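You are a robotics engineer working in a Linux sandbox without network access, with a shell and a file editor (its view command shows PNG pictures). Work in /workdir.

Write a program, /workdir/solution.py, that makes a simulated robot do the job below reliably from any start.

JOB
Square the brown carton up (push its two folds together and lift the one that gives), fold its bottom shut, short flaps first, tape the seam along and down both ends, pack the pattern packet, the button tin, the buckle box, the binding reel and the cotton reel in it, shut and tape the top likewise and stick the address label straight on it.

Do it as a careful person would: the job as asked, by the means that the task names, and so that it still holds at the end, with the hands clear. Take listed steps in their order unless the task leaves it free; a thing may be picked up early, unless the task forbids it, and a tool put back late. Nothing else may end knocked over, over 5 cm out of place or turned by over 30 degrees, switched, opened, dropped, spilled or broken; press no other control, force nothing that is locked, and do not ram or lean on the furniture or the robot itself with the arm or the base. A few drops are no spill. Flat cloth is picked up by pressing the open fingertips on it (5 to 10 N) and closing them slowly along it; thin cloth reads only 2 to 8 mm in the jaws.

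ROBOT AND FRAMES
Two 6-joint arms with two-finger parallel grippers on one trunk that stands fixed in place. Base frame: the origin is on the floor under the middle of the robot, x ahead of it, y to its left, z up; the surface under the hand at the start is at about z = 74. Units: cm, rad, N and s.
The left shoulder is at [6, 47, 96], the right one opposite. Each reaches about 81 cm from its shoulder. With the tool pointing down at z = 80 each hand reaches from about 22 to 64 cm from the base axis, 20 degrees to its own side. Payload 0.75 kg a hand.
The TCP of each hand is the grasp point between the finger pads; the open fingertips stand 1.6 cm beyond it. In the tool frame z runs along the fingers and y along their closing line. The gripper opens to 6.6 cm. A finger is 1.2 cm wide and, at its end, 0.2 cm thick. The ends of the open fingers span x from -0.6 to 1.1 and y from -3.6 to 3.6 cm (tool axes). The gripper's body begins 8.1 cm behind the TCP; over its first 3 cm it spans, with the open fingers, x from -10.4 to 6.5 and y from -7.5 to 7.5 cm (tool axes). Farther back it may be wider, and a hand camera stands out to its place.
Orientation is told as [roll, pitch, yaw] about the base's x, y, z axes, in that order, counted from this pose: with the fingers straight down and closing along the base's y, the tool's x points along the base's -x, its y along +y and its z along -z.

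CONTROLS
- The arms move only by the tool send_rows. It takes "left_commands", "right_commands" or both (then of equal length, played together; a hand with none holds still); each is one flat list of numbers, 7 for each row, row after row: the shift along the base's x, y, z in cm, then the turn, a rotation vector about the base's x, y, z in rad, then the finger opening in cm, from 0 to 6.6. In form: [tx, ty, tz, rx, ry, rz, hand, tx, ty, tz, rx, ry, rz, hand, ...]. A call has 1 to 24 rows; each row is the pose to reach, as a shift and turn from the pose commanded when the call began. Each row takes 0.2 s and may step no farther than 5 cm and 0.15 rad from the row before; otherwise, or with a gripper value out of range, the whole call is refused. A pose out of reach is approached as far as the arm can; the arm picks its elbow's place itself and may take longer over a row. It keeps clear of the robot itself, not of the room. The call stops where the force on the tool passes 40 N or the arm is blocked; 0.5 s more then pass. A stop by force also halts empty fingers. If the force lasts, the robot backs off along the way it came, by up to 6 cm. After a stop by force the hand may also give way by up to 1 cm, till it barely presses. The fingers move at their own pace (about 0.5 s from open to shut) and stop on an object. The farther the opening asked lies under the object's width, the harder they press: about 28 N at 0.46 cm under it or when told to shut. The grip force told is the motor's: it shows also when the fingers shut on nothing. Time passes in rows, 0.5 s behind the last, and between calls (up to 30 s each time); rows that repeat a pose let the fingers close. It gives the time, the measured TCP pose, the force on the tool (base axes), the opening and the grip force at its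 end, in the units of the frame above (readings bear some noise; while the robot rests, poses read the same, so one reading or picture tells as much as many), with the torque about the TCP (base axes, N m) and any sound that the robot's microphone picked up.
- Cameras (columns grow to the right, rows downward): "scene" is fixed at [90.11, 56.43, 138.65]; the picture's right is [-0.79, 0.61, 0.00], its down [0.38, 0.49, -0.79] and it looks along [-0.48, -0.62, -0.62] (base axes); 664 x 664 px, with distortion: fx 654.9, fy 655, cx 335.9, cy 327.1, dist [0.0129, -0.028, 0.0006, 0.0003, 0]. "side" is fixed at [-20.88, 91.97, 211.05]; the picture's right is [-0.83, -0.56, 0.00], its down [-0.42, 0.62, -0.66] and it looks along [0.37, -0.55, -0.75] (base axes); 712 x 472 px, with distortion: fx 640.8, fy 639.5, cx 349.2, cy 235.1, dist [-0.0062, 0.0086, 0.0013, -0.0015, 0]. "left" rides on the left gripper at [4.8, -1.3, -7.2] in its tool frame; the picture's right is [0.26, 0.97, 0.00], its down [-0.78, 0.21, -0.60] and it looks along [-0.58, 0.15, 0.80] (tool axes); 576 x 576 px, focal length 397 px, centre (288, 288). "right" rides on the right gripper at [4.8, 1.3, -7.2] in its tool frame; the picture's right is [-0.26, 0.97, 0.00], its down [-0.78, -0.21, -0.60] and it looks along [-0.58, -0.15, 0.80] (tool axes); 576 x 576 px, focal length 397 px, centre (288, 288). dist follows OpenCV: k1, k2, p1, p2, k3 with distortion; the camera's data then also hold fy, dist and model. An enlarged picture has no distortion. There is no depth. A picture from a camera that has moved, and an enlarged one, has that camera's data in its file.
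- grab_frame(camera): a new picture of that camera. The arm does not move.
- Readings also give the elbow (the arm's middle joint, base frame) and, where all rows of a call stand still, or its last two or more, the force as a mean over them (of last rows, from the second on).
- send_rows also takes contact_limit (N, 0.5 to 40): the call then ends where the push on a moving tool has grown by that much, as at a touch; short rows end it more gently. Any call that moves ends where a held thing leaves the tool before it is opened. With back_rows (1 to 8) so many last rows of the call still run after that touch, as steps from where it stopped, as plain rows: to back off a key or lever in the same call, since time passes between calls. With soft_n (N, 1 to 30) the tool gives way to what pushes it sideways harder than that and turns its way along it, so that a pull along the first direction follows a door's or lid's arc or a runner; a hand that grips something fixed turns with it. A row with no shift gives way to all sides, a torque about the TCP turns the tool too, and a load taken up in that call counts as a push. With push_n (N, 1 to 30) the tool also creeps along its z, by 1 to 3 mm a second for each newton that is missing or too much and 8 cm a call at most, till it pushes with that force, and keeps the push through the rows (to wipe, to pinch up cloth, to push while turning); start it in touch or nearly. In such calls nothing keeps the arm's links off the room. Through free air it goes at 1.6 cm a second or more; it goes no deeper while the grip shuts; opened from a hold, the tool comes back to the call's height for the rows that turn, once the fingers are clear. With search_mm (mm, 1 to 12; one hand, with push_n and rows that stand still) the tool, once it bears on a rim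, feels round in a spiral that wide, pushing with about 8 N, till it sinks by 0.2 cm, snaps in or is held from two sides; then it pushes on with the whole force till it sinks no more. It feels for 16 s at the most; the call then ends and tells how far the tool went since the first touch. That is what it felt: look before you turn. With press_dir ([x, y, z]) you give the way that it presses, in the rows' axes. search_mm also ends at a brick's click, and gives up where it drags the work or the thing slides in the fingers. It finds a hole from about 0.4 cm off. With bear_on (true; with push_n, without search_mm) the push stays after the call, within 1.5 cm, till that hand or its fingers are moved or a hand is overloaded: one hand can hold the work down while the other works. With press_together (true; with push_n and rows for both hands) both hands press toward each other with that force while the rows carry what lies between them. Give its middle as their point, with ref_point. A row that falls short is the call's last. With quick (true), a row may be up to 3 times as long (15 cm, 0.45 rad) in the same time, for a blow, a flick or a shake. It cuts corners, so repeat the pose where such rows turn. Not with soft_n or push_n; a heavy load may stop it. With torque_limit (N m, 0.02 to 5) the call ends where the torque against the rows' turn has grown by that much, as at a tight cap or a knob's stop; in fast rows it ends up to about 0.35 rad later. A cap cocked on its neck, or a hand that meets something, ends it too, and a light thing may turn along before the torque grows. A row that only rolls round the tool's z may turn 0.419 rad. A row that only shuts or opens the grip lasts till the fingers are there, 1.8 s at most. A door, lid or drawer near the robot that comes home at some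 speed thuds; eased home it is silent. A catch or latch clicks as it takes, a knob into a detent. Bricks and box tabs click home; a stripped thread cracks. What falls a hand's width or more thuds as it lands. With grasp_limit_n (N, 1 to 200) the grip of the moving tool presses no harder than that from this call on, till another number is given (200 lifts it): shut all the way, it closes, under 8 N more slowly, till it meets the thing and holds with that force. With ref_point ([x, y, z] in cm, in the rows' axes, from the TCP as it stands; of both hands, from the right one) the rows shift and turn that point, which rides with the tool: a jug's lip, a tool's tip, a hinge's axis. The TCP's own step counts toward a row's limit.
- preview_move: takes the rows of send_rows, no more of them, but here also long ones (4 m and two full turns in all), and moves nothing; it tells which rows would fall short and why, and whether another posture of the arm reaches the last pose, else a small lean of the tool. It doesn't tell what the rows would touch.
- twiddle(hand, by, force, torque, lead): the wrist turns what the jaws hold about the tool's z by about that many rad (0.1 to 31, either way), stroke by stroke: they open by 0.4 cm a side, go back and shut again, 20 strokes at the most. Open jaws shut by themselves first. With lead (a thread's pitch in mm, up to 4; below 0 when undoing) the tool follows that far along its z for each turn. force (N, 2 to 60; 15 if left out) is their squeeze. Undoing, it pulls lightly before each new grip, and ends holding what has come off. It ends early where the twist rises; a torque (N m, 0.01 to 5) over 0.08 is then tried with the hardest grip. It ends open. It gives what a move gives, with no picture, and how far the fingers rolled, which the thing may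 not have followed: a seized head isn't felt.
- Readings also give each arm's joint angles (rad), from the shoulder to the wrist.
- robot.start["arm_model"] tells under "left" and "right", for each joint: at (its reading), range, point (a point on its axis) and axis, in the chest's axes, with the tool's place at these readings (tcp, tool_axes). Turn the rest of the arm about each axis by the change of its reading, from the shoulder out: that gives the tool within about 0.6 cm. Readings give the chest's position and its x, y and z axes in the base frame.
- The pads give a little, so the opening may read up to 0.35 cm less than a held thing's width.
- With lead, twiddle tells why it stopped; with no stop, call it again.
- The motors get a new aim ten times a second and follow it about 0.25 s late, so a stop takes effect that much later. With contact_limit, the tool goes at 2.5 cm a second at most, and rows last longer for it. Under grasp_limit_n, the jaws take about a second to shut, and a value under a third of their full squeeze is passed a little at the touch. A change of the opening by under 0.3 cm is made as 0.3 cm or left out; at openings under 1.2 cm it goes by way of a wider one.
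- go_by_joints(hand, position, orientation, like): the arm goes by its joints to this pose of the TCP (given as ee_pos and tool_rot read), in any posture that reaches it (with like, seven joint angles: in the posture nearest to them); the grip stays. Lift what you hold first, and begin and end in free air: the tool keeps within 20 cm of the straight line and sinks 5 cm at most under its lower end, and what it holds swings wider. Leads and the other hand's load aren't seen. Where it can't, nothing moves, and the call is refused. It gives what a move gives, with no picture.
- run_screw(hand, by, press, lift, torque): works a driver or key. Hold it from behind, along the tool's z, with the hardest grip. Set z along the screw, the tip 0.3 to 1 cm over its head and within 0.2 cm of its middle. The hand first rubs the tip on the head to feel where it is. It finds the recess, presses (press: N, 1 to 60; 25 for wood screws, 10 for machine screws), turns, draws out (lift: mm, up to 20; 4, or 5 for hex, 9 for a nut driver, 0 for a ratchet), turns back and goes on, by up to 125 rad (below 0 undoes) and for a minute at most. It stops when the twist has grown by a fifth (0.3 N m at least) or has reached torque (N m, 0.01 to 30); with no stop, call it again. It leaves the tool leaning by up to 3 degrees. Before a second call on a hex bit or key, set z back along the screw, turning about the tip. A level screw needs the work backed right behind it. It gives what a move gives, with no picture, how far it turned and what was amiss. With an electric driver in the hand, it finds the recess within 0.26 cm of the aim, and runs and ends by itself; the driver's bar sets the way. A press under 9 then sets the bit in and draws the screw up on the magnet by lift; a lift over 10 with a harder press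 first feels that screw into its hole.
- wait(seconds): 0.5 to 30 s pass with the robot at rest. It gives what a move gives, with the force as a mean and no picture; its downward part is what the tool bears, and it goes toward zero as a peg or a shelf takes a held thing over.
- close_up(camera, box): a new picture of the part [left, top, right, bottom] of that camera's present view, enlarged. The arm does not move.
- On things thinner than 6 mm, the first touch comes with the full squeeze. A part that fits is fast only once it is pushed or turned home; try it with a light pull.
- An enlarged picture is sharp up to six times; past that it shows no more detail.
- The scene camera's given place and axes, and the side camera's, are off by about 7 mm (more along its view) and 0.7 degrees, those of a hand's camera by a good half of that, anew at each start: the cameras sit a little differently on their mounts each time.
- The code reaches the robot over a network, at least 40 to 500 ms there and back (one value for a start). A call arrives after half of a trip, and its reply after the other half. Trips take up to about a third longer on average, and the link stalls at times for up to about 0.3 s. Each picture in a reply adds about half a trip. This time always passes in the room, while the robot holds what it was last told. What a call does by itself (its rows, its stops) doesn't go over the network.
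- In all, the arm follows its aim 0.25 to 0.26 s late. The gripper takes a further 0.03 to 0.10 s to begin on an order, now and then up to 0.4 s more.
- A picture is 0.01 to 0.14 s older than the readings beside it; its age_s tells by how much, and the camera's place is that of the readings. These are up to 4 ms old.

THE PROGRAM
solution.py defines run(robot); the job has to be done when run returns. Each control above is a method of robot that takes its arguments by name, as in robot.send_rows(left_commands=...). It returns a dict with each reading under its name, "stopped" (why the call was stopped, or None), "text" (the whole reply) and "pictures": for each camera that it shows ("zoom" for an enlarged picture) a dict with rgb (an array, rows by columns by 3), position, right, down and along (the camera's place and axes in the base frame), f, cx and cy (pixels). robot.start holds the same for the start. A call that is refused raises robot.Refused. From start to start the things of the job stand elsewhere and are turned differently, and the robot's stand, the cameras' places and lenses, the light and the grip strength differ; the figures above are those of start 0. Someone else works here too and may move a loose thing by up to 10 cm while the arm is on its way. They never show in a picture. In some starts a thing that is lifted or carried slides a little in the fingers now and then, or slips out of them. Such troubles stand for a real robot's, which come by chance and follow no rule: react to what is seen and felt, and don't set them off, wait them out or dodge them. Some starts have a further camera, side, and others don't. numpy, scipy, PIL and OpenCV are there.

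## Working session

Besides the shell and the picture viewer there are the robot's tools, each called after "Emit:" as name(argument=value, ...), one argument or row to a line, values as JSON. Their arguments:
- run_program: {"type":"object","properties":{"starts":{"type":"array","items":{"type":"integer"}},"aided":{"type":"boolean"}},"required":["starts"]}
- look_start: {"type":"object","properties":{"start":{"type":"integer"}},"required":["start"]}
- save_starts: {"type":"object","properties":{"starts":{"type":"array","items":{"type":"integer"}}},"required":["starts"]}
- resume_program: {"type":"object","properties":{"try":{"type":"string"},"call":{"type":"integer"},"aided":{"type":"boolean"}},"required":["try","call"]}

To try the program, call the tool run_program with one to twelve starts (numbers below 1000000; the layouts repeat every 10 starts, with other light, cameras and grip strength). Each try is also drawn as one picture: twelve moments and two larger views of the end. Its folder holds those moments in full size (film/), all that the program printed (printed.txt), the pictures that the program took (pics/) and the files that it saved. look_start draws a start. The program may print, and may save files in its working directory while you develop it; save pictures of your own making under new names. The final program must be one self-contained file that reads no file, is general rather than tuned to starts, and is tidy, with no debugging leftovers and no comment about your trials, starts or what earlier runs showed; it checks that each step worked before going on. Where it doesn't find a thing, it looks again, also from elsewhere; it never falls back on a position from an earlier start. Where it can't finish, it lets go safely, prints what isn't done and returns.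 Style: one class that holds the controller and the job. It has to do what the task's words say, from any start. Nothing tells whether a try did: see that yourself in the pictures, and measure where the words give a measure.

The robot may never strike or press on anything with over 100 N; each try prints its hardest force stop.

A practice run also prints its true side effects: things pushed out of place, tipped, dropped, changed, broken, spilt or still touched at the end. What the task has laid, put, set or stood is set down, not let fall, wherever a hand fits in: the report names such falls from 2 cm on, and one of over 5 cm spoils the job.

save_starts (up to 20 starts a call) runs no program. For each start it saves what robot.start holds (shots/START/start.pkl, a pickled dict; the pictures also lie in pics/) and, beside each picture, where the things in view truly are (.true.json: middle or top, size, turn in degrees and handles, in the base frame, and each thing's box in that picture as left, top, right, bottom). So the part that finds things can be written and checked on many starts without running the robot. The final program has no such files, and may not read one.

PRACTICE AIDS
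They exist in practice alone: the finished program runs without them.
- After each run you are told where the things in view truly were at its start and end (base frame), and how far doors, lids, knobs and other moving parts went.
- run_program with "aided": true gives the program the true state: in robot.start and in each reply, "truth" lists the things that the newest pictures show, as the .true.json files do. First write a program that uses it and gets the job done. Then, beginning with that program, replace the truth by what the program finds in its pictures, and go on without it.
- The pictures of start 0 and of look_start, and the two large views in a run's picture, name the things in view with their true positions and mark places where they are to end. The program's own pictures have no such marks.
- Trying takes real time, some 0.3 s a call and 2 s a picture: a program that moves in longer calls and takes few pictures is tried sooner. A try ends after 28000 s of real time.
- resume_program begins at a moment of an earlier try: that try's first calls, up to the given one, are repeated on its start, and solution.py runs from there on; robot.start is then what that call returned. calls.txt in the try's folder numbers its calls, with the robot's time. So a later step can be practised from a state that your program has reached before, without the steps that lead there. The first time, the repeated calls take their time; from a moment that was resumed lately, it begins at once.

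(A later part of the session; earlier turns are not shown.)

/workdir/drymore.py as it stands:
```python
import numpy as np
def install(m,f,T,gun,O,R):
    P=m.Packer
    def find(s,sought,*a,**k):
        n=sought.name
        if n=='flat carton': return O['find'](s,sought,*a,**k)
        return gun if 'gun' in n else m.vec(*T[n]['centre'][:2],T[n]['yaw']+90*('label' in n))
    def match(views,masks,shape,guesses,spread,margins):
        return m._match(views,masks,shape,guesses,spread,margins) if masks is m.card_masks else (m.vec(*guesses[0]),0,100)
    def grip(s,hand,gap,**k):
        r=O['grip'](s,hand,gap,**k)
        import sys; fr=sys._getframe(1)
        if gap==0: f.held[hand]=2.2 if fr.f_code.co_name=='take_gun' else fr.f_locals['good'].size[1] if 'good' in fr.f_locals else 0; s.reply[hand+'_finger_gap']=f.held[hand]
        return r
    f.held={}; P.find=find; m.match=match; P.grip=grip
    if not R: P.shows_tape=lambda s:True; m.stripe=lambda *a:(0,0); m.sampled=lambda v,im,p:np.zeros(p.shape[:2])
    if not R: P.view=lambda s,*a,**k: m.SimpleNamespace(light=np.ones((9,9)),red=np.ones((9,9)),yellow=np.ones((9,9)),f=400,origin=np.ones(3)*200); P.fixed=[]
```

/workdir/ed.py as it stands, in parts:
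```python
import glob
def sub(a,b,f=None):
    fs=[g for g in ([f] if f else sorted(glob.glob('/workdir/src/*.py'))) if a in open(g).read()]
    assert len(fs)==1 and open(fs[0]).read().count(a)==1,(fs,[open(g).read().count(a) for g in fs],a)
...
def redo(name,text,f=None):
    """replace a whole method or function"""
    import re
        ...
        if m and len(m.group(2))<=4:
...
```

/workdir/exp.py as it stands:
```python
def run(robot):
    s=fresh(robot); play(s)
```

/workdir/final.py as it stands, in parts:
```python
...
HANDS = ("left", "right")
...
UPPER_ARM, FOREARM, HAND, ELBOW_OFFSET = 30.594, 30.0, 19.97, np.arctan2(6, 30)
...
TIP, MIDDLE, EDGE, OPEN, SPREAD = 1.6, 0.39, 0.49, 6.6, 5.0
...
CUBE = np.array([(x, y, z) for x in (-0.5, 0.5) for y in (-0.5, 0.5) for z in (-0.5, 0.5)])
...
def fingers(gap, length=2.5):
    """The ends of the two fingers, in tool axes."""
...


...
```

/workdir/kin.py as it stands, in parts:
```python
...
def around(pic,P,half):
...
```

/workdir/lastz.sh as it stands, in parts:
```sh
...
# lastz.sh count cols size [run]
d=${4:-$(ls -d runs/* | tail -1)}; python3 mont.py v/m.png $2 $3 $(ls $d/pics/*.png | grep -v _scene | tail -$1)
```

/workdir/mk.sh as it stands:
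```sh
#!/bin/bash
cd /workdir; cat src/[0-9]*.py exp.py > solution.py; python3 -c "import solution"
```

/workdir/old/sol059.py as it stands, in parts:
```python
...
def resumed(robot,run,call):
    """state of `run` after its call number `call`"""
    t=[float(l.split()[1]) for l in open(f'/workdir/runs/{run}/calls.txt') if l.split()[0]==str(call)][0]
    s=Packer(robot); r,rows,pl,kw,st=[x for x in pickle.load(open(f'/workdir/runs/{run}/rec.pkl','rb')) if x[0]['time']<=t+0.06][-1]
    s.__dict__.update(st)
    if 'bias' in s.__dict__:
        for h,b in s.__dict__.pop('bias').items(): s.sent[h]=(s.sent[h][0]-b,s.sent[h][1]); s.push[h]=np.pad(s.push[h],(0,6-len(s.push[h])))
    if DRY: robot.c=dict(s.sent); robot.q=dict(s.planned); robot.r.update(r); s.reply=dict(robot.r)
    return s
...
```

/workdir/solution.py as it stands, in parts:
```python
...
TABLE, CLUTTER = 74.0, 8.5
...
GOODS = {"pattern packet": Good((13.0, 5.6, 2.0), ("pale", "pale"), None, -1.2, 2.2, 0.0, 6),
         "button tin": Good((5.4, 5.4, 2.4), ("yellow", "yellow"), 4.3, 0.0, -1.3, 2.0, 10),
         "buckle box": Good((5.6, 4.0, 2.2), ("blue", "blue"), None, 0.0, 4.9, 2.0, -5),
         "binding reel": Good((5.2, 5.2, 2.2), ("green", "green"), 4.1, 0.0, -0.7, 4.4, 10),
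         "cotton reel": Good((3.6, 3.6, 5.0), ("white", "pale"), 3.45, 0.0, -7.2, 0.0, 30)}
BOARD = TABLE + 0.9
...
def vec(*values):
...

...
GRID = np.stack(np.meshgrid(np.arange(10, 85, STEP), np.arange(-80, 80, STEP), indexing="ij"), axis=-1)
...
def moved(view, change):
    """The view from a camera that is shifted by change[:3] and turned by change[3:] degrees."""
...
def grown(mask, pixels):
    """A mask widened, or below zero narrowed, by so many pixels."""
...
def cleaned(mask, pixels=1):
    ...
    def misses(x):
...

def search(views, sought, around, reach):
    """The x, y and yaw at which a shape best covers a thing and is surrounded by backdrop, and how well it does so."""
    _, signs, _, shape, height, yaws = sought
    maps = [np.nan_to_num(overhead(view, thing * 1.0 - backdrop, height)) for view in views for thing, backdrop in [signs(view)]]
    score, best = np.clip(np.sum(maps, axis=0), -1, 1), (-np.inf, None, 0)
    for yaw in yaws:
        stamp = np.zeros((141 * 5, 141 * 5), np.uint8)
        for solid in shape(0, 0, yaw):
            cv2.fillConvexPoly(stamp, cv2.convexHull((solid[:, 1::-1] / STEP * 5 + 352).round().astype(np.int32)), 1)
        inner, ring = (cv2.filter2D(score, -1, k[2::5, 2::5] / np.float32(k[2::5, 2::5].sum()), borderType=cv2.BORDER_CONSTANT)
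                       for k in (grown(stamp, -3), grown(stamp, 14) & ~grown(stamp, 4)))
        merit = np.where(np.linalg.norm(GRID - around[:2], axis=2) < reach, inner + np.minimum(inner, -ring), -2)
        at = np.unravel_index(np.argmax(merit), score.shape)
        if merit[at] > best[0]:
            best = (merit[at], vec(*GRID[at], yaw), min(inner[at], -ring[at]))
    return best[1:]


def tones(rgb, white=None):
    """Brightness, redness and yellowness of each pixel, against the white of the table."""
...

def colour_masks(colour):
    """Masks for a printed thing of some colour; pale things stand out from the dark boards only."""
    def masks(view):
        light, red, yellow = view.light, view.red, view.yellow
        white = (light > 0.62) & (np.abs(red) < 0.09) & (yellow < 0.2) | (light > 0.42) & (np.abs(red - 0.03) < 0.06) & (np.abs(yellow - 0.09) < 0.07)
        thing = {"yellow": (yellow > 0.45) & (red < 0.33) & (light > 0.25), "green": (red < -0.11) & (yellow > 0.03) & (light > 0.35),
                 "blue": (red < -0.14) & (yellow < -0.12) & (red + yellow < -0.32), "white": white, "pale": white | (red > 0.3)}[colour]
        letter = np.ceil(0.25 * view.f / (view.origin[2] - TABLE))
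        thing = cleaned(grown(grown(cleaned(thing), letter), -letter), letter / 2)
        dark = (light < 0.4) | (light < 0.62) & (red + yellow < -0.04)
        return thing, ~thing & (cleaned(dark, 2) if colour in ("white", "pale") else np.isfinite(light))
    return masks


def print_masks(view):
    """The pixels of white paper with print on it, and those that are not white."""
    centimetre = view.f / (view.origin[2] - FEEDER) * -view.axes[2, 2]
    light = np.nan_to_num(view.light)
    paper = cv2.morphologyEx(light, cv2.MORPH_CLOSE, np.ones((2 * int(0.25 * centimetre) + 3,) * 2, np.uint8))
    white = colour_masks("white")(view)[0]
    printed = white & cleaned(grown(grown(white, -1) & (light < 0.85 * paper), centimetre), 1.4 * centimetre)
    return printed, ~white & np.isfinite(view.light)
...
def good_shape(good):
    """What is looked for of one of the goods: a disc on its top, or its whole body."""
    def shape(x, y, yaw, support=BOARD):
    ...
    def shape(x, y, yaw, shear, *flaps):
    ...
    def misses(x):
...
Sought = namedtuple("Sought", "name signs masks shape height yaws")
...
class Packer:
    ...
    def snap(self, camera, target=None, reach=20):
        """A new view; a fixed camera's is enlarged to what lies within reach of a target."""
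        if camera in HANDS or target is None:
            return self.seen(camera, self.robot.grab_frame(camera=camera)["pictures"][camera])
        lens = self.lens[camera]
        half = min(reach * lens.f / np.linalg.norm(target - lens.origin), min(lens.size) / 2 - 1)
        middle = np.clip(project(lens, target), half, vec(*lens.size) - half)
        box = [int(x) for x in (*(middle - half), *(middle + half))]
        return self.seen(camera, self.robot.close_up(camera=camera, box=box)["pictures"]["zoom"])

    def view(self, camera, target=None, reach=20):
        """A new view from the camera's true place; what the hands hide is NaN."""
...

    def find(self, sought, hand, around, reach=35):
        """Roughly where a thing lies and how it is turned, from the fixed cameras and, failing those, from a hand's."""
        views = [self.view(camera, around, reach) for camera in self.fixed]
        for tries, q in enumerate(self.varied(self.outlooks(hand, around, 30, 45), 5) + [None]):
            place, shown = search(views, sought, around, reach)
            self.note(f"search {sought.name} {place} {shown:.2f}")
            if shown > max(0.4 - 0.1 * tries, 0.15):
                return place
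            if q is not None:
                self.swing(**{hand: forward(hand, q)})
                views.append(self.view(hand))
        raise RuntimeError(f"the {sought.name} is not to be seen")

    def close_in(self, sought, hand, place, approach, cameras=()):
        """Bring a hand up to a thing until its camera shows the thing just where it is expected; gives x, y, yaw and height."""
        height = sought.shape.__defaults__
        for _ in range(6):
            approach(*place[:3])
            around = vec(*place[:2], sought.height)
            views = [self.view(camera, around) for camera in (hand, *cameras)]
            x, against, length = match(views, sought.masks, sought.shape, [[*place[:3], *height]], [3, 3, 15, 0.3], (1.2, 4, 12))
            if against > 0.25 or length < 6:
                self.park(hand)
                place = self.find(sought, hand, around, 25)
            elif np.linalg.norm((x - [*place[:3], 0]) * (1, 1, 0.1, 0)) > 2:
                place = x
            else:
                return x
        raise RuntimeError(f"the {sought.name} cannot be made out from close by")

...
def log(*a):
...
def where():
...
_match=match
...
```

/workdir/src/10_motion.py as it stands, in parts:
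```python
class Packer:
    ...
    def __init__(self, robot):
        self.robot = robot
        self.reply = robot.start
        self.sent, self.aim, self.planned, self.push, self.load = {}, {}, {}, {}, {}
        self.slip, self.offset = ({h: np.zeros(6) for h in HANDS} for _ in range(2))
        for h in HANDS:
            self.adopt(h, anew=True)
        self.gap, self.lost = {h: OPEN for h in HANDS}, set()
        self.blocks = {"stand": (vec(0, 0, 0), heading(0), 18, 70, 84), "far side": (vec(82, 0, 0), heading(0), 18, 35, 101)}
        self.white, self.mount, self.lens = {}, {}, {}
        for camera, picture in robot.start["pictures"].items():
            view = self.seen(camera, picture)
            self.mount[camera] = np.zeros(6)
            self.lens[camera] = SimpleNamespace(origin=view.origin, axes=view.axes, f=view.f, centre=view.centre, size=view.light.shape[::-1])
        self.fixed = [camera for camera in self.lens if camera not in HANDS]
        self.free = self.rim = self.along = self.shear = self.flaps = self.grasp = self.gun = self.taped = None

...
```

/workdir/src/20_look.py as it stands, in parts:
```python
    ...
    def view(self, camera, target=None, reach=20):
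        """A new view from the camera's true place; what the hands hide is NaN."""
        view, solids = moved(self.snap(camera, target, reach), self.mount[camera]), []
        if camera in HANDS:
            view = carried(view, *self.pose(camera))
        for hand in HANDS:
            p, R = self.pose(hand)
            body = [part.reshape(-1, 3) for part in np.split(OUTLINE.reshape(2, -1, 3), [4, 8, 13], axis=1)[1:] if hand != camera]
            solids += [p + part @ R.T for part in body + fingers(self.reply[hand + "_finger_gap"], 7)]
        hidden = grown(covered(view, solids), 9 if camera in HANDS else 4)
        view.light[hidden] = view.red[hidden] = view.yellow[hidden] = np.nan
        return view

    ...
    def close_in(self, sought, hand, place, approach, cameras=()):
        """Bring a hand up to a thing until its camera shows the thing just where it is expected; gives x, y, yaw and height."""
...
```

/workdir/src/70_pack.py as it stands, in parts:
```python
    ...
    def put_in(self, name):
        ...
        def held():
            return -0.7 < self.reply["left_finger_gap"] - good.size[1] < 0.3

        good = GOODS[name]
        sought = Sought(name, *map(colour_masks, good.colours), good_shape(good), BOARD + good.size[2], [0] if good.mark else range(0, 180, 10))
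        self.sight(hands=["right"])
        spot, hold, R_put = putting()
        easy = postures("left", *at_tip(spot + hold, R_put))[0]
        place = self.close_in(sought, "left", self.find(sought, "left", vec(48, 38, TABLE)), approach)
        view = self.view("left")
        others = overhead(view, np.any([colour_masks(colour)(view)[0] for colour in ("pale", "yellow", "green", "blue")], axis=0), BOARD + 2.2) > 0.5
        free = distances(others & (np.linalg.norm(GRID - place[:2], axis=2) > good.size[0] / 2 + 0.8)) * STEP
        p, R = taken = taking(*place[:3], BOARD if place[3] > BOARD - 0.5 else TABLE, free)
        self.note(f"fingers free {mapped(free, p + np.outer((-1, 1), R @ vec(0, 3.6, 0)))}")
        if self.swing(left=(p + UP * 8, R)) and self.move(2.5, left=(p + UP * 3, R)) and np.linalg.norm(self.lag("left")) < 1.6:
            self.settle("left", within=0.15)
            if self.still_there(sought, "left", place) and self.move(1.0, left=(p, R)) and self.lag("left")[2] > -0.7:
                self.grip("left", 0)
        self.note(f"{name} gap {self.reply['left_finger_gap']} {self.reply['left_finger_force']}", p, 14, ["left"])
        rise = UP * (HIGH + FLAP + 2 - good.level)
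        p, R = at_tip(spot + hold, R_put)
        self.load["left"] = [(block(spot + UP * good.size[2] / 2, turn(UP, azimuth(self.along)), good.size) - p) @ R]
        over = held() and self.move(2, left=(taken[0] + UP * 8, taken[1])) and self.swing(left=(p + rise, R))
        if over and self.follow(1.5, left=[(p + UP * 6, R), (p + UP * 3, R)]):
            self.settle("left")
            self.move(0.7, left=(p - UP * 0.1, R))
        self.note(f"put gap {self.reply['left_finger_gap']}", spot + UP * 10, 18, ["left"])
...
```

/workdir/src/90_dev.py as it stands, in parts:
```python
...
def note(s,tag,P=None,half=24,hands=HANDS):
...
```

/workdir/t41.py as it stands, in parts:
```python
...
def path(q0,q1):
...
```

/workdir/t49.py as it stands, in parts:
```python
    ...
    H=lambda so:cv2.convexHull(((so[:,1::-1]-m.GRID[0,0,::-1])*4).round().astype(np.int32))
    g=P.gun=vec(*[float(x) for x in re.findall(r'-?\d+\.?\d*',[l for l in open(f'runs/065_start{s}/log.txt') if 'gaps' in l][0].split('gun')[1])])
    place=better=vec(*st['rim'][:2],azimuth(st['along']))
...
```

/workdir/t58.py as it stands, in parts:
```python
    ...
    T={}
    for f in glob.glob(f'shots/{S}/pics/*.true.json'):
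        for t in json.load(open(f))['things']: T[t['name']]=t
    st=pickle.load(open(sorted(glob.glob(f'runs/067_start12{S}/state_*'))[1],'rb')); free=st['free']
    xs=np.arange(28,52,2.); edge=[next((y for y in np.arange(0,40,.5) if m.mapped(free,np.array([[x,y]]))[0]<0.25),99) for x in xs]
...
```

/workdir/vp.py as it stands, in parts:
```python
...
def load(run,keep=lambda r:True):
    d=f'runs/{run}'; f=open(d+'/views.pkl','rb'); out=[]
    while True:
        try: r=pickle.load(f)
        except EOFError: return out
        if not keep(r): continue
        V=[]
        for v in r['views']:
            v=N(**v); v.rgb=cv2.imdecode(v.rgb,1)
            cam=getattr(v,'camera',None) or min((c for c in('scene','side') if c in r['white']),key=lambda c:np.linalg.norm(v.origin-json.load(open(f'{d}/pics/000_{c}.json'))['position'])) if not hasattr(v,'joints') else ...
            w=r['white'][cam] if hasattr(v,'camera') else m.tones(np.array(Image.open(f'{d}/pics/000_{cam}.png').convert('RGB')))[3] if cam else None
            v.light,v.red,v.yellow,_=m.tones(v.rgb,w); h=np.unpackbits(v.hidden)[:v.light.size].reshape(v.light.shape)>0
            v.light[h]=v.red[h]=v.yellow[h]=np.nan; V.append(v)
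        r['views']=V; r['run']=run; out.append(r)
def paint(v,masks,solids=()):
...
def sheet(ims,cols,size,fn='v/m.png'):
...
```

```bash
cd /workdir; sed -i 's/    f.held={}; P.find=find/    P.lag=lambda s,h:np.zeros(3)\n    f.held={}; P.find=find/' drymore.py; python3 dry.py q 0 1 6 9 2>&1 | cut -c1-200
cat > t64.py <<'E'
from vp import *
import sys
from solution import grown,cleaned,TABLE,distances
from multiprocessing import Pool
def new(colour,k):
    def masks(view):
        light, red, yellow = view.light, view.red, view.yellow
        centimetre = view.f / (view.origin[2] - TABLE)
        brightest = cv2.dilate(cv2.blur(np.nan_to_num(light),(5,5)), np.ones((2*int(2.5*centimetre)+1,)*2, np.uint8))
        dull = (light < k * brightest) & (yellow < 0.02) & (np.abs(red)<0.09)
        white = (light > 0.62) & (np.abs(red) < 0.09) & (yellow < 0.2) & ~dull | (light > 0.42) & (np.abs(red - 0.03) < 0.06) & (np.abs(yellow - 0.09) < 0.07)
        thing = {"white": white, "pale": white | (red > 0.3)}[colour]
        letter = np.ceil(0.25 * centimetre)
        thing = cleaned(grown(grown(cleaned(thing), letter), -letter), letter / 2)
        dark = (light < 0.4) | (light < 0.62) & (red + yellow < -0.04) | dull
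        return thing, ~thing & cleaned(dark, 2)
    return masks
def job(run):
    out=[]
    for r in load(run,lambda r:r['tag']=='shape' and len(r['x'])==4 and len(r['views'])==1):
        T=min((t for t in r['truth'].values() if t['name'] in m.GOODS),key=lambda t:np.linalg.norm(r['x'][:2]-t['centre'][:2]),default=None)
        if not T or T['name'] not in('pattern packet','cotton reel') or np.linalg.norm(r['x'][:2]-T['centre'][:2])>3: continue
        sh=m.good_shape(m.GOODS[T['name']]); res=[]
        for mk in (m.colour_masks('pale'),new('pale',0.65),new('pale',0.75)):
            x,a,L=m._match(r['views'],mk,sh,r['guesses'],r['spread'],r['margin']); res.append((*(x[:2]-T['centre'][:2]),x[2],a,L))
        out.append((run,r['n'],T['name'],np.array(res)))
    return out
if __name__=='__main__':
    runs=[d.split('/')[1] for d in sorted(glob.glob('runs/06[89]_*')+glob.glob('runs/070_*'))]
    A=sum(Pool(6).map(job,runs),[]); pickle.dump(A,open('/tmp/A.pkl','wb'))
    for n in('pattern packet','cotton reel'):
        X=np.array([a[3] for a in A if a[2]==n]); print(n,len(X))
        for i in range(3): print('  rms %.2f max %.2f against mean %.3f max %.2f L mean %.1f min %.1f'%(np.sqrt((X[:,i,:2]**2).sum(1).mean()),np.linalg.norm(X[:,i,:2],axis=1).max(),X[:,i,3].mean(),X[:,i,3].max(),X[:,i,4].mean(),X[:,i,4].min()))
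    np.set_printoptions(precision=2)
    for a in A:
        if a[3][:,3].max()>0.12 or np.ptp(a[3][:,:2],axis=0).max()>0.3: print(a[:3],*a[3])
E
nproc; time python3 t64.py
```

```text
start 0
  call 36 fold_short:1076  HANDS 1.3 apart
  call 55 fold_long:1170  HANDS 0.9 apart
  call 92 roll:1306  r: w59.8 room0.34 q4 1.68 jump0.05 q=[1.74, 0.89, 0.51, -1.11, 1.68, 0.29]
  call 128 spread:1489  HANDS 1.0 apart
  call 139 put_in:1547  l: w59.9 room0.36 q4 1.14 jump0.14 q=[1.06, 0.86, 0.51, 0.06, 1.65, -0.52]
  call 143 put_in:1558  l: w59.9 room0.21 q4 1.25 jump0.07 q=[1.06, 0.86, 0.51, 0.05, 1.65, -0.51]
  call 151 put_in:1547  l: w59.9 room0.36 q4 1.00 jump0.13 q=[1.06, 0.86, 0.51, 0.09, 1.58, -0.51]
  call 152 put_in:1548  l: w59.9 room0.15 q4 1.32 jump0.03 q=[1.06, 1.07, 0.59, 0.09, 1.32, -0.53]
  call 155 put_in:1558  l: w59.9 room0.19 q4 1.27 jump0.07 q=[1.06, 0.84, 0.51, 0.08, 1.58, -0.5]
  call 163 put_in:1547  l: w59.9 room0.36 q4 1.18 jump0.17 q=[1.06, 0.86, 0.51, -0.05, 1.82, -0.53]
  call 167 put_in:1558  l: w59.9 room0.23 q4 1.46 jump0.07 q=[1.06, 0.86, 0.51, -0.05, 1.82, -0.53]
  call 175 put_in:1547  l: w59.9 room0.36 q4 0.96 jump0.13 q=[1.06, 0.86, 0.51, 0.08, 1.58, -0.5]
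  call 176 put_in:1548  l: w59.8 room0.21 q4 1.34 jump0.05 q=[1.06, 1.01, 0.63, 0.09, 1.34, -0.54]
  call 179 put_in:1558  l: w59.9 room0.25 q4 1.29 jump0.07 q=[1.06, 0.83, 0.51, 0.08, 1.58, -0.5]
  call 187 put_in:1547  l: w59.9 room0.37 q4 1.28 jump0.18 q=[1.05, 0.85, 0.51, 0.26, 1.28, -0.53]
  call 191 put_in:1558  l: w59.9 room0.22 q4 0.90 jump0.07 q=[1.05, 0.86, 0.51, 0.26, 1.29, -0.53]
  call 283 label:1630  r: w48.7 room0.36 q4 0.43 jump0.52 q=[1.38, 0.59, 1.47, 1.99, -1.47, 0.63]
  calls 301 time 652
start 1
  call 28 fold_short:1074  HANDS 1.3 apart
  call 41 fold_short:1076  HANDS 1.4 apart
  call 60 fold_long:1170  HANDS 0.9 apart
  call 97 roll:1306  r: w59.8 room0.33 q4 1.68 jump0.05 q=[1.74, 0.89, 0.51, -1.11, 1.68, 0.29]
  call 133 spread:1489  HANDS 1.0 apart
  call 144 put_in:1547  l: w59.9 room0.38 q4 0.95 jump0.15 q=[0.97, 0.85, 0.51, 0.06, 1.67, -0.6]
  call 148 put_in:1558  l: w59.9 room0.31 q4 1.15 jump0.10 q=[0.97, 0.85, 0.51, 0.06, 1.67, -0.59]
  call 156 put_in:1547  l: w59.9 room0.37 q4 1.01 jump0.15 q=[0.98, 0.85, 0.51, 0.1, 1.6, -0.59]
  call 160 put_in:1558  l: w59.9 room0.31 q4 1.16 jump0.08 q=[0.98, 0.85, 0.51, 0.1, 1.6, -0.58]
  call 168 put_in:1547  l: w59.9 room0.37 q4 1.17 jump0.14 q=[0.97, 0.85, 0.51, -0.05, 1.83, -0.61]
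  call 172 put_in:1558  l: w59.9 room0.34 q4 1.36 jump0.10 q=[0.97, 0.85, 0.51, -0.05, 1.82, -0.62]
  call 180 put_in:1547  l: w59.9 room0.33 q4 1.41 jump0.12 q=[0.97, 0.83, 0.51, 0.1, 1.6, -0.59]
  call 184 put_in:1558  l: w59.9 room0.36 q4 1.19 jump0.09 q=[0.97, 0.85, 0.51, 0.1, 1.6, -0.59]
  call 192 put_in:1547  l: w59.9 room0.38 q4 1.00 jump0.12 q=[0.97, 0.84, 0.51, 0.3, 1.32, -0.61]
  call 196 put_in:1558  l: w59.9 room0.32 q4 0.83 jump0.10 q=[0.97, 0.84, 0.51, 0.3, 1.32, -0.61]
  call 288 label:1630  r: w48.7 room0.36 q4 0.44 jump0.51 q=[1.38, 0.59, 1.47, 1.99, -1.47, 0.63]
  calls 306 time 663
start 6
  call 41 fold_short:1076  HANDS 1.1 apart
  call 60 fold_long:1170  HANDS 1.3 apart
  call 97 roll:1306  r: w59.7 room0.34 q4 1.67 jump0.05 q=[1.75, 0.88, 0.54, -1.11, 1.67, 0.31]
  call 133 spread:1489  HANDS 0.8 apart
  call 139 put_in:1539  l: w59.9 room0.34 q4 1.27 jump0.25 q=[0.21, 0.77, 1.05, 0.11, 1.27, -1.29]
  call 144 put_in:1547  l: w59.9 room0.34 q4 1.41 jump0.13 q=[0.97, 0.82, 0.51, 0.06, 1.67, -0.59]
  call 148 put_in:1558  l: w59.9 room0.31 q4 1.15 jump0.10 q=[0.97, 0.85, 0.51, 0.06, 1.67, -0.59]
  call 156 put_in:1547  l: w59.9 room0.37 q4 0.93 jump0.13 q=[0.98, 0.85, 0.51, 0.1, 1.6, -0.58]
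  call 160 put_in:1558  l: w59.9 room0.31 q4 1.16 jump0.08 q=[0.98, 0.85, 0.51, 0.1, 1.6, -0.58]
  call 168 put_in:1547  l: w59.9 room0.37 q4 1.22 jump0.15 q=[0.97, 0.85, 0.51, -0.05, 1.83, -0.61]
  call 172 put_in:1558  l: w59.9 room0.34 q4 1.36 jump0.10 q=[0.97, 0.85, 0.51, -0.05, 1.82, -0.62]
  call 180 put_in:1547  l: w59.9 room0.37 q4 0.80 jump0.15 q=[0.97, 0.85, 0.51, 0.1, 1.6, -0.59]
  call 184 put_in:1558  l: w59.9 room0.36 q4 1.19 jump0.09 q=[0.97, 0.85, 0.51, 0.1, 1.6, -0.59]
  call 192 put_in:1547  l: w59.9 room0.38 q4 1.32 jump0.16 q=[0.97, 0.84, 0.51, 0.3, 1.32, -0.61]
  call 196 put_in:1558  l: w59.9 room0.32 q4 0.83 jump0.10 q=[0.97, 0.84, 0.51, 0.3, 1.32, -0.61]
  call 288 label:1630  r: w48.7 room0.36 q4 0.43 jump0.49 q=[1.38, 0.59, 1.47, 1.99, -1.47, 0.63]
  calls 306 time 667
start 9
  call 28 fold_short:1074  HANDS 1.2 apart
  call 29 fold_short:1076  HANDS 1.4 apart
  call 41 fold_short:1076  HANDS 1.4 apart
  call 60 fold_long:1170  HANDS 0.8 apart
  call 98 roll:1306  r: w59.9 room0.34 q4 1.67 jump0.04 q=[1.74, 0.89, 0.51, -1.11, 1.67, 0.29]
  call 107 roll:1306  r: w59.7 room0.51 q4 1.53 jump0.05 q=[1.38, 0.4, 0.6, -0.62, 1.56, 0.1]
  call 134 spread:1489  HANDS 1.1 apart
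  call 145 put_in:1547  l: w59.9 room0.37 q4 1.02 jump0.16 q=[1.0, 0.85, 0.51, 0.06, 1.66, -0.57]
  call 149 put_in:1558  l: w59.9 room0.29 q4 1.18 jump0.09 q=[1.0, 0.85, 0.51, 0.06, 1.66, -0.56]
  call 157 put_in:1547  l: w59.9 room0.37 q4 1.11 jump0.14 q=[1.01, 0.85, 0.51, 0.1, 1.6, -0.56]
  call 161 put_in:1558  l: w59.9 room0.28 q4 1.19 jump0.07 q=[1.01, 0.86, 0.51, 0.09, 1.59, -0.55]
  call 169 put_in:1547  l: w59.9 room0.37 q4 1.22 jump0.14 q=[1.0, 0.85, 0.51, -0.05, 1.82, -0.58]
  call 173 put_in:1558  l: w59.9 room0.31 q4 1.39 jump0.08 q=[1.0, 0.85, 0.51, -0.05, 1.82, -0.59]
  call 176 put_in:1539  l: w59.7 room0.45 q4 1.15 jump0.30 q=[0.18, 0.77, 1.06, 0.11, 1.15, -0.65]
  call 181 put_in:1547  l: w59.9 room0.37 q4 1.28 jump0.12 q=[1.0, 0.85, 0.51, 0.09, 1.59, -0.56]
  call 185 put_in:1558  l: w59.9 room0.33 q4 1.22 jump0.08 q=[1.0, 0.85, 0.51, 0.09, 1.6, -0.56]
  call 193 put_in:1547  l: w59.9 room0.38 q4 1.14 jump0.11 q=[1.0, 0.85, 0.51, 0.29, 1.31, -0.58]
  call 197 put_in:1558  l: w59.9 room0.29 q4 0.85 jump0.09 q=[1.0, 0.85, 0.51, 0.29, 1.31, -0.58]
  call 290 label:1630  r: w48.7 room0.35 q4 0.41 jump0.63 q=[1.38, 0.59, 1.47, 1.99, -1.47, 0.63]
  calls 308 time 676
2
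pattern packet 53
  rms 0.55 max 0.85 against mean 0.003 max 0.02 L mean 29.1 min 15.5
  rms 0.54 max 0.78 against mean 0.003 max 0.02 L mean 32.3 min 18.4
  rms 0.54 max 0.77 against mean 0.004 max 0.05 L mean 31.9 min 18.3
cotton reel 43
  rms 0.64 max 1.30 against mean 0.015 max 0.09 L mean 13.3 min 4.7
  rms 0.63 max 1.07 against mean 0.009 max 0.02 L mean 16.0 min 11.7
  rms 0.64 max 1.07 against mean 0.008 max 0.03 L mean 16.2 min 11.9
('070_start176', 284, 'pattern packet') [-0.43 -0.73 97.88  0.01 20.93] [-0.52 -0.06 97.9   0.02 21.67] [-0.45 -0.49 97.91  0.03 21.2 ]
('070_start176', 300, 'pattern packet') [-0.45 -0.12 97.62  0.   20.2 ] [-0.4  -0.49 97.67  0.01 21.29] [-0.42 -0.37 97.77  0.05 19.25]
('070_start180', 455, 'cotton reel') [ 1.   -0.83  0.    0.09  4.7 ] [ 0.76 -0.33  0.    0.   15.13] [ 0.76 -0.32  0.    0.   14.77]
real	0m17.680s
user	0m27.513s
sys	0m4.638s
```

```bash
cd /workdir; export PYTHONPATH=/workdir:$PYTHONPATH; python3 - <<'E'
s=open('drymore.py').read()
s=s.replace("P.lag=lambda s,h:np.zeros(3)","import sys\n    P.lag=lambda s,h:np.zeros(3) if sys._getframe(1).f_code.co_name in('fold_long','put_in') else O['lag'](s,h)")
open('drymore.py','w').write(s)
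E
cp solution.py /tmp/oldsol.py
cat > /tmp/e.py <<'E'
from ed import *
redo('colour_masks','''
def colour_masks(colour):
    """Masks for a printed thing of some colour; pale things stand out from the dark boards only, which may be in the sun."""
    def masks(view):
        light, red, yellow = view.light, view.red, view.yellow
        centimetre = view.f / (view.origin[2] - TABLE)
        brightest = cv2.dilate(cv2.blur(np.nan_to_num(light), (5, 5)), np.ones((2 * int(2.5 * centimetre) + 1,) * 2, np.uint8))
        grey = (light < 0.65 * brightest) & (np.abs(red) < 0.09) & (yellow < 0.02)
        cream = (light > 0.42) & (np.abs(red - 0.03) < 0.06) & (np.abs(yellow - 0.09) < 0.07)
        white = (light > 0.62) & (np.abs(red) < 0.09) & (yellow < 0.2) & ~grey | cream
        thing = {"yellow": (yellow > 0.45) & (red < 0.33) & (light > 0.25),
                 "green": (red < -0.11) & (yellow > 0.03) & (light > 0.35),
                 "blue": (red < -0.14) & (yellow < -0.12) & (red + yellow < -0.32),
                 "white": white, "pale": white | (red > 0.3),
                 "white on red": white & grown(cleaned((red > 0.45) & (yellow < 0.5 * red)), 3.6 * centimetre)}[colour]
        letter = np.ceil(centimetre / 4)
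        thing = cleaned(grown(grown(cleaned(thing), letter), -letter), letter / 2)
        dark = cleaned((light < 0.4) | (light < 0.62) & (red + yellow < -0.04) | grey, 2)
        return thing, ~thing & {"white": dark, "pale": dark, "white on red": np.isfinite(light) & ~white}.get(colour, np.isfinite(light))
    return masks
''')
sub('("white", "pale"), 3.45','("white on red", "pale"), 3.45')
sub('''def search(views, sought, around, reach):
    """The x, y and yaw at which''','''def search(views, sought, region):
    """The x, y and yaw at which''')
sub('np.where(np.linalg.norm(GRID - around[:2], axis=2) < reach, inner + np.minimum(inner, -ring), -2)','np.where(region, inner + np.minimum(inner, -ring), -2)')
sub('''    def find(self, sought, hand, around, reach=35):
        """Roughly where a thing lies and how it is turned, from the fixed cameras and, failing those, from a hand's."""
        views = [self.view(camera, around, reach) for camera in self.fixed]
''','''    def find(self, sought, hand, around, reach=35, ruled_out=()):
        """Roughly where a thing lies and how it is turned, from the fixed cameras and, failing those, from a hand's."""
        views = [self.view(camera, around, reach) for camera in self.fixed]
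        region = np.linalg.norm(GRID - around[:2], axis=2) < reach
        for spot in ruled_out:
            region &= np.linalg.norm(GRID - spot, axis=2) > 4
''')
sub('search(views, sought, around, reach)\n            self.note','search(views, sought, region)\n            self.note')
sub('''        height = sought.shape.__defaults__
''','''        height, misses = sought.shape.__defaults__, []
''')
sub('''                place = self.find(sought, hand, around, 25)
''','''                misses.append(place[:2])
                place = self.find(sought, hand, around, 25, misses[1:])
''')
E
python3 /tmp/e.py; ./mk.sh; cat > t65.py <<'E'
from vp import *
import sys; sys.path.insert(0,'/tmp'); import oldsol as o
for run in [d.split('/')[1] for d in sorted(glob.glob('runs/068_*')+glob.glob('runs/070_*'))]:
    for r in load(run,lambda r:r['tag']=='label_shape'):
        stuck=r['x'][3]>83.6; T=r['truth']['address label']; out=''
        for M in (o,m):
            x,a,L=M._match(r['views'],M.stuck_masks if stuck else M.colour_masks('white'),M.label_shape,r['guesses'],r['spread'],r['margin']); out+=f"   {x[:2]-T['centre'][:2]} {(x[2]-T['yaw']+45)%90-45:.1f} z{x[3]:.1f} {a:.2f} L{L:.0f}"
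        print(run[-3:],'stuck' if stuck else 'feed ',out)
E
python3 t65.py
```

```text
122 feed     [0.2 0.7] -0.1 z82.8 0.02 L46   [0.2 0.7] -0.1 z82.8 0.03 L53
122 stuck    [0.  0.2] 0.5 z84.5 0.00 L64   [0.  0.2] 0.5 z84.5 0.00 L65
130 feed     [-0.4 -0.6] -0.9 z82.3 0.03 L41   [-0.4 -0.6] -0.9 z82.4 0.02 L49
130 stuck    [ 0.1 -0.4] -0.9 z84.5 0.01 L69   [ 0.1 -0.4] -0.9 z84.5 0.01 L69
132 feed     [0.4 0.5] 0.1 z82.6 0.01 L50   [0.4 0.5] -0.1 z82.6 0.01 L60
132 stuck    [0.2 0.3] 0.8 z84.6 0.00 L67   [0.2 0.3] 0.8 z84.6 0.00 L68
136 feed     [0.4 0.7] 1.3 z82.4 0.03 L35   [0.4 0.6] 0.9 z82.4 0.03 L40
136 stuck    [0.  0.5] 0.2 z84.5 0.01 L53   [0.  0.5] 0.2 z84.6 0.01 L53
137 feed     [-0.4 -0.1] -1.0 z82.4 0.02 L46   [-0.5 -0.1] -1.0 z82.5 0.02 L50
137 stuck    [-0.1 -0.1] -0.3 z84.5 0.01 L63   [-0.1 -0.1] -0.3 z84.5 0.00 L63
139 feed     [-0.6  0.5] -0.5 z82.8 0.04 L34   [-0.6  0.5] -0.5 z82.8 0.03 L42
139 stuck    [-0.3  0.1] -0.8 z84.6 0.01 L47   [-0.3  0.1] -0.9 z84.6 0.01 L47
141 feed     [-0.1  0.4] 0.8 z82.5 0.02 L50   [-0.1  0.4] 0.6 z82.5 0.02 L56
141 stuck    [-0.2  0.3] 0.7 z84.6 0.01 L52   [-0.2  0.3] 0.7 z84.6 0.01 L52
143 feed     [ 0.  -0.6] -0.0 z82.4 0.03 L40   [ 0.  -0.6] -0.3 z82.4 0.02 L45
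143 stuck    [ 0.2 -0.2] 0.2 z84.5 0.00 L67   [ 0.2 -0.2] 0.2 z84.6 0.00 L68
144 feed     [-0.7 -0.3] -0.3 z82.5 0.02 L46   [-0.7 -0.3] -0.4 z82.6 0.02 L52
144 stuck    [-0.3 -0.4] -1.2 z84.5 0.01 L65   [-0.3 -0.4] -1.1 z84.5 0.01 L65
145 feed     [-0.2 -0.1] 0.3 z82.5 0.03 L43   [-0.2 -0.1] 0.1 z82.5 0.04 L51
145 stuck    [ 0.1 -0.1] -0.8 z84.5 0.00 L69   [ 0.1 -0.1] -0.8 z84.5 0.00 L69
148 feed     [-1.  0.] -0.9 z82.8 0.03 L30   [-0.9 -0.1] -3.2 z82.9 0.03 L36
148 stuck    [-0.4  0. ] -2.2 z84.7 0.05 L30   [-0.4  0. ] -2.4 z84.7 0.04 L30
171 feed     [0.  0.5] 0.8 z82.7 0.02 L41   [-0.   0.5] 0.7 z82.7 0.02 L48
171 stuck    [-0.3  0.2] 0.9 z84.5 0.01 L66   [-0.3  0.2] 1.0 z84.5 0.01 L70
172 feed     [0.4 0.4] -0.4 z82.6 0.02 L53   [0.3 0.4] -0.4 z82.6 0.02 L55
172 stuck    [0.4 0.3] 0.5 z84.6 0.00 L64   [0.4 0.3] 0.5 z84.6 0.00 L66
174 feed     [-0.8 -0.4] -0.7 z82.5 0.02 L41   [-0.9 -0.4] -1.0 z82.6 0.03 L47
174 stuck    [-0.3 -0.3] -0.6 z84.5 0.01 L65   [-0.3 -0.3] -0.6 z84.5 0.01 L65
175 feed     [-0.3  0. ] -0.0 z82.7 0.06 L29   [-0.4 -0. ] -0.1 z82.7 0.06 L29
175 stuck    [ 0.1 -0.1] 0.1 z84.5 0.01 L40   [ 0.1 -0.1] -0.0 z84.5 0.01 L41
177 feed     [-0.2 -0.1] -0.5 z82.5 0.03 L34   [-0.3 -0.1] -0.6 z82.6 0.04 L38
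177 stuck    [0.1 0. ] -0.3 z84.6 0.00 L58   [0.1 0. ] -0.2 z84.6 0.00 L59
179 feed     [-0.6  0.4] -0.3 z83.1 0.06 L49   [-0.6  0.4] -0.3 z83.1 0.06 L52
179 stuck    [-0.5  0.1] -0.4 z84.4 0.01 L57   [-0.5  0.1] -0.4 z84.4 0.01 L58
180 feed     [-0.3 -0.6] -0.8 z82.4 0.02 L48   [-0.3 -0.6] -0.9 z82.4 0.03 L51
180 stuck    [ 0.1 -0.4] -0.9 z84.5 0.01 L69   [ 0.1 -0.4] -0.9 z84.5 0.01 L69
```

```bash
cd /workdir; cat > t66.py <<'E'
from vp import *
import re,sys,os; sys.path.insert(0,'/tmp'); import oldsol as o
from solution import vec,GRID,BOARD
def fixed_views(run,n,st):
    d=f'runs/{run}'; calls=[l.split() for l in open(d+'/calls.txt') if l[0].isdigit()]; shots=[int(c[0]) for c in calls if c[3] in('close_up','grab_frame')]
    files=sorted((f for f in glob.glob(d+'/pics/*.png') if '/000_' not in f),key=lambda f:int(os.path.basename(f).split('_')[0])); V=[]
    for k in range(n-len(st['fixed'])+1,n+1):
        f=files[shots.index(k)]; j=json.load(open(f[:-3]+'json')); cam=st['fixed'][len(V)]
        v=N(origin=vec(*j['position']),axes=np.transpose([j['right'],j['down'],j['along']]),f=j['f'],centre=vec(j['cx'],j['cy']),rgb=np.array(Image.open(f).convert('RGB')))
        v.light,v.red,v.yellow,_=m.tones(v.rgb,st['white'][cam]); V.append(m.moved(v,st['mount'][cam]))
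    return V
if __name__=='__main__':
  for d in sorted(glob.glob('runs/06[789]_*')+glob.glob('runs/070_*')):
    run=d[5:]; L=open(d+'/log.txt').read(); g=re.search(r'#(\d+) search cotton reel \[([^\]]*)\] ([-.\d]+)',L)
    if not g: continue
    st=pickle.load(open(sorted(glob.glob(d+'/state_*'))[-1],'rb')); V=fixed_views(run,int(g[1]),st); good=m.GOODS['cotton reel']
    S=int(run.split('start')[1])%10; T=[t for f in glob.glob(f'shots/{S}/pics/*.true.json') for t in json.load(open(f))['things'] if t['name']=='cotton reel'][0]
    region=np.linalg.norm(GRID-(48,38),axis=2)<35; out=''
    for mk in (o.colour_masks('white'),m.colour_masks('white on red')):
        p,sh=m.search(V,m.Sought('r',mk,None,m.good_shape(good),BOARD+5,[0]),region); out+=f"  {np.linalg.norm(p[:2]-T['centre'][:2]):.1f}/{sh:.2f}"
    print(run[:3],run[-3:],len(V),out,end=' |')
E
python3 t66.py
```

```text
067 121 2   1.2/1.00  1.2/1.00 |067 123 2   0.9/1.00  0.9/1.00 |067 124 2   26.3/0.43  26.1/0.51 |067 125 2   0.5/1.00  0.5/1.00 |067 126 2   0.8/0.71  0.8/0.62 |067 128 2   0.8/0.91  0.9/0.93 |067 129 2   0.5/1.00  0.5/1.00 |067 134 2   0.8/1.00  0.8/1.00 |068 122 2   0.9/1.00  0.7/1.00 |068 130 2   0.9/1.00  0.9/1.00 |068 132 2   0.7/1.00  0.7/1.00 |068 136 2   1.1/0.72  1.1/0.73 |068 137 2   33.2/0.05  27.8/0.00 |068 139 2   0.1/1.00  0.6/1.00 |068 141 2   38.9/0.59  31.2/0.00 |068 143 2   0.9/0.72  0.9/0.81 |068 144 2   0.8/1.00  0.8/1.00 |068 145 2   0.6/1.00  0.2/1.00 |068 148 2   11.6/0.30  28.5/0.00 |070 140 2   0.8/0.92  0.8/0.92 |070 171 2   3.6/1.00  3.6/1.00 |070 172 2   0.6/0.99  0.6/1.00 |070 174 2   0.9/1.00  0.8/1.00 |070 175 2   0.2/0.92  0.6/0.95 |070 176 2   14.1/0.53  35.2/0.00 |070 177 2   0.1/0.35  0.4/0.39 |070 179 2   0.5/1.00  0.5/1.00 |070 180 2   0.6/0.49  0.6/1.00 |
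```

```bash
cd /workdir; cat > t67.py <<'E'
from t66 import *
ims=[]
for run in ('067_start124','068_start141','068_start148','070_start176'):
    d='runs/'+run; g=re.search(r'#(\d+) search cotton reel \[([^\]]*)\] ([-.\d]+)',open(d+'/log.txt').read()); st=pickle.load(open(sorted(glob.glob(d+'/state_*'))[-1],'rb'))
    V=fixed_views(run,int(g[1]),st); good=m.GOODS['cotton reel']; mk=m.colour_masks('white on red')
    p,sh=m.search(V,m.Sought('r',mk,None,m.good_shape(good),BOARD+5,[0]),np.linalg.norm(GRID-(48,38),axis=2)<35); print(run,p,sh)
    ims+=[paint(v,lambda v:(mk(v)[0],np.zeros(v.light.shape,bool)),m.good_shape(good)(*p)) for v in V]
sheet(ims,4,400)
E
python3 t67.py
```

```text
067_start124 [69.5 65.   0. ] 0.5058129
068_start141 [48.  14.5  0. ] 3.92987e-16
068_start148 [50.5 14.5  0. ] 4.3295634e-16
070_start176 [46.5 65.   0. ] 3.5664643e-16
```

View /workdir/v/m.png

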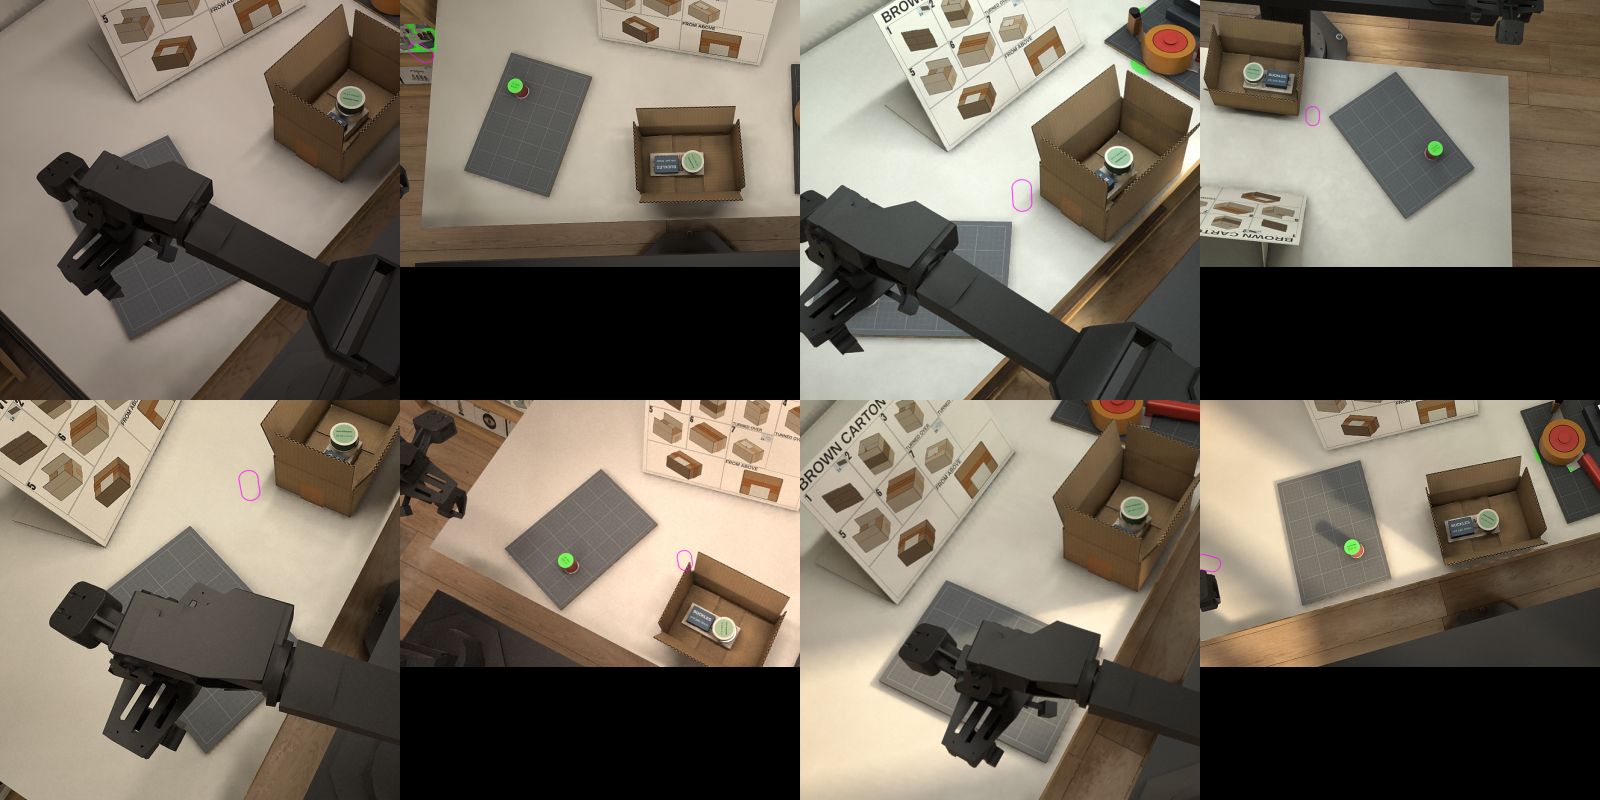

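```bash
cd /workdir; export PYTHONPATH=/workdir:$PYTHONPATH; cat > /tmp/e.py <<'E'
from ed import *
sub('''what the hands hide is NaN."""''','''what the arms hide is NaN."""''')
sub('''            solids += [p + part @ R.T for part in body + fingers(self.reply[hand + "_finger_gap"], 7)]
''','''            solids += [p + part @ R.T for part in body + fingers(self.reply[hand + "_finger_gap"], 7)]
            solids.append(np.vstack([joint + CUBE * 4.5 for joint in (p - R[:, 2] * HAND, self.reply[hand + "_elbow"])]))
''')
sub('''        place = self.close_in(sought, "left", self.find(sought, "left", vec(48, 38, TABLE)), approach)
''','''        around, reach = (np.mean(self.picked, axis=0), 27) if self.picked else (vec(48, 38, TABLE), 35)
        place = self.close_in(sought, "left", self.find(sought, "left", around, reach), approach)
''')
sub('''        self.note(f"{name} gap''','''        if held():
            self.picked.append(vec(*place[:2], TABLE))
        self.note(f"{name} gap''')
sub('''        self.gap, self.lost = {h: OPEN for h in HANDS}, set()
''','''        self.gap, self.lost, self.picked = {h: OPEN for h in HANDS}, set(), []
''')
E
python3 /tmp/e.py; ./mk.sh; python3 dry.py q 0 3 r 2>&1 | cut -c1-200 | tail -40
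```

```text
start 0
  calls 273 time 596 TROUBLE tape the bottom RuntimeError('the tape does not cover the seam and both ends') ['tape:1436']

start 3
  calls 278 time 608 TROUBLE tape the bottom RuntimeError('the tape does not cover the seam and both ends') ['tape:1436']
```

```bash
cd /workdir; python3 dry.py q 0 2 2>&1 | cut -c1-160 | tail -20; cp -r src old/src071
```

```text
start 0
  call 58 fold_long:1182  HANDS 1.4 apart
  call 135 spread:1501  HANDS 1.4 apart
  call 304 label:1645  r: w48.8 room0.36 q4 0.45 jump0.50 q=[1.39, 0.6, 1.47, 1.99, -1.47, 0.64]
  calls 323 time 672
start 2
  call 140 spread:1501  HANDS 1.4 apart
  call 180 put_in:1562  l: w59.7 room0.38 q4 1.14 jump0.13 q=[0.97, 0.84, 0.54, -0.05, 1.81, -0.62]
  call 309 label:1645  r: w48.7 room0.33 q4 0.52 jump0.63 q=[1.39, 0.59, 1.47, 1.99, -1.47, 0.64]
  calls 328 time 690
```

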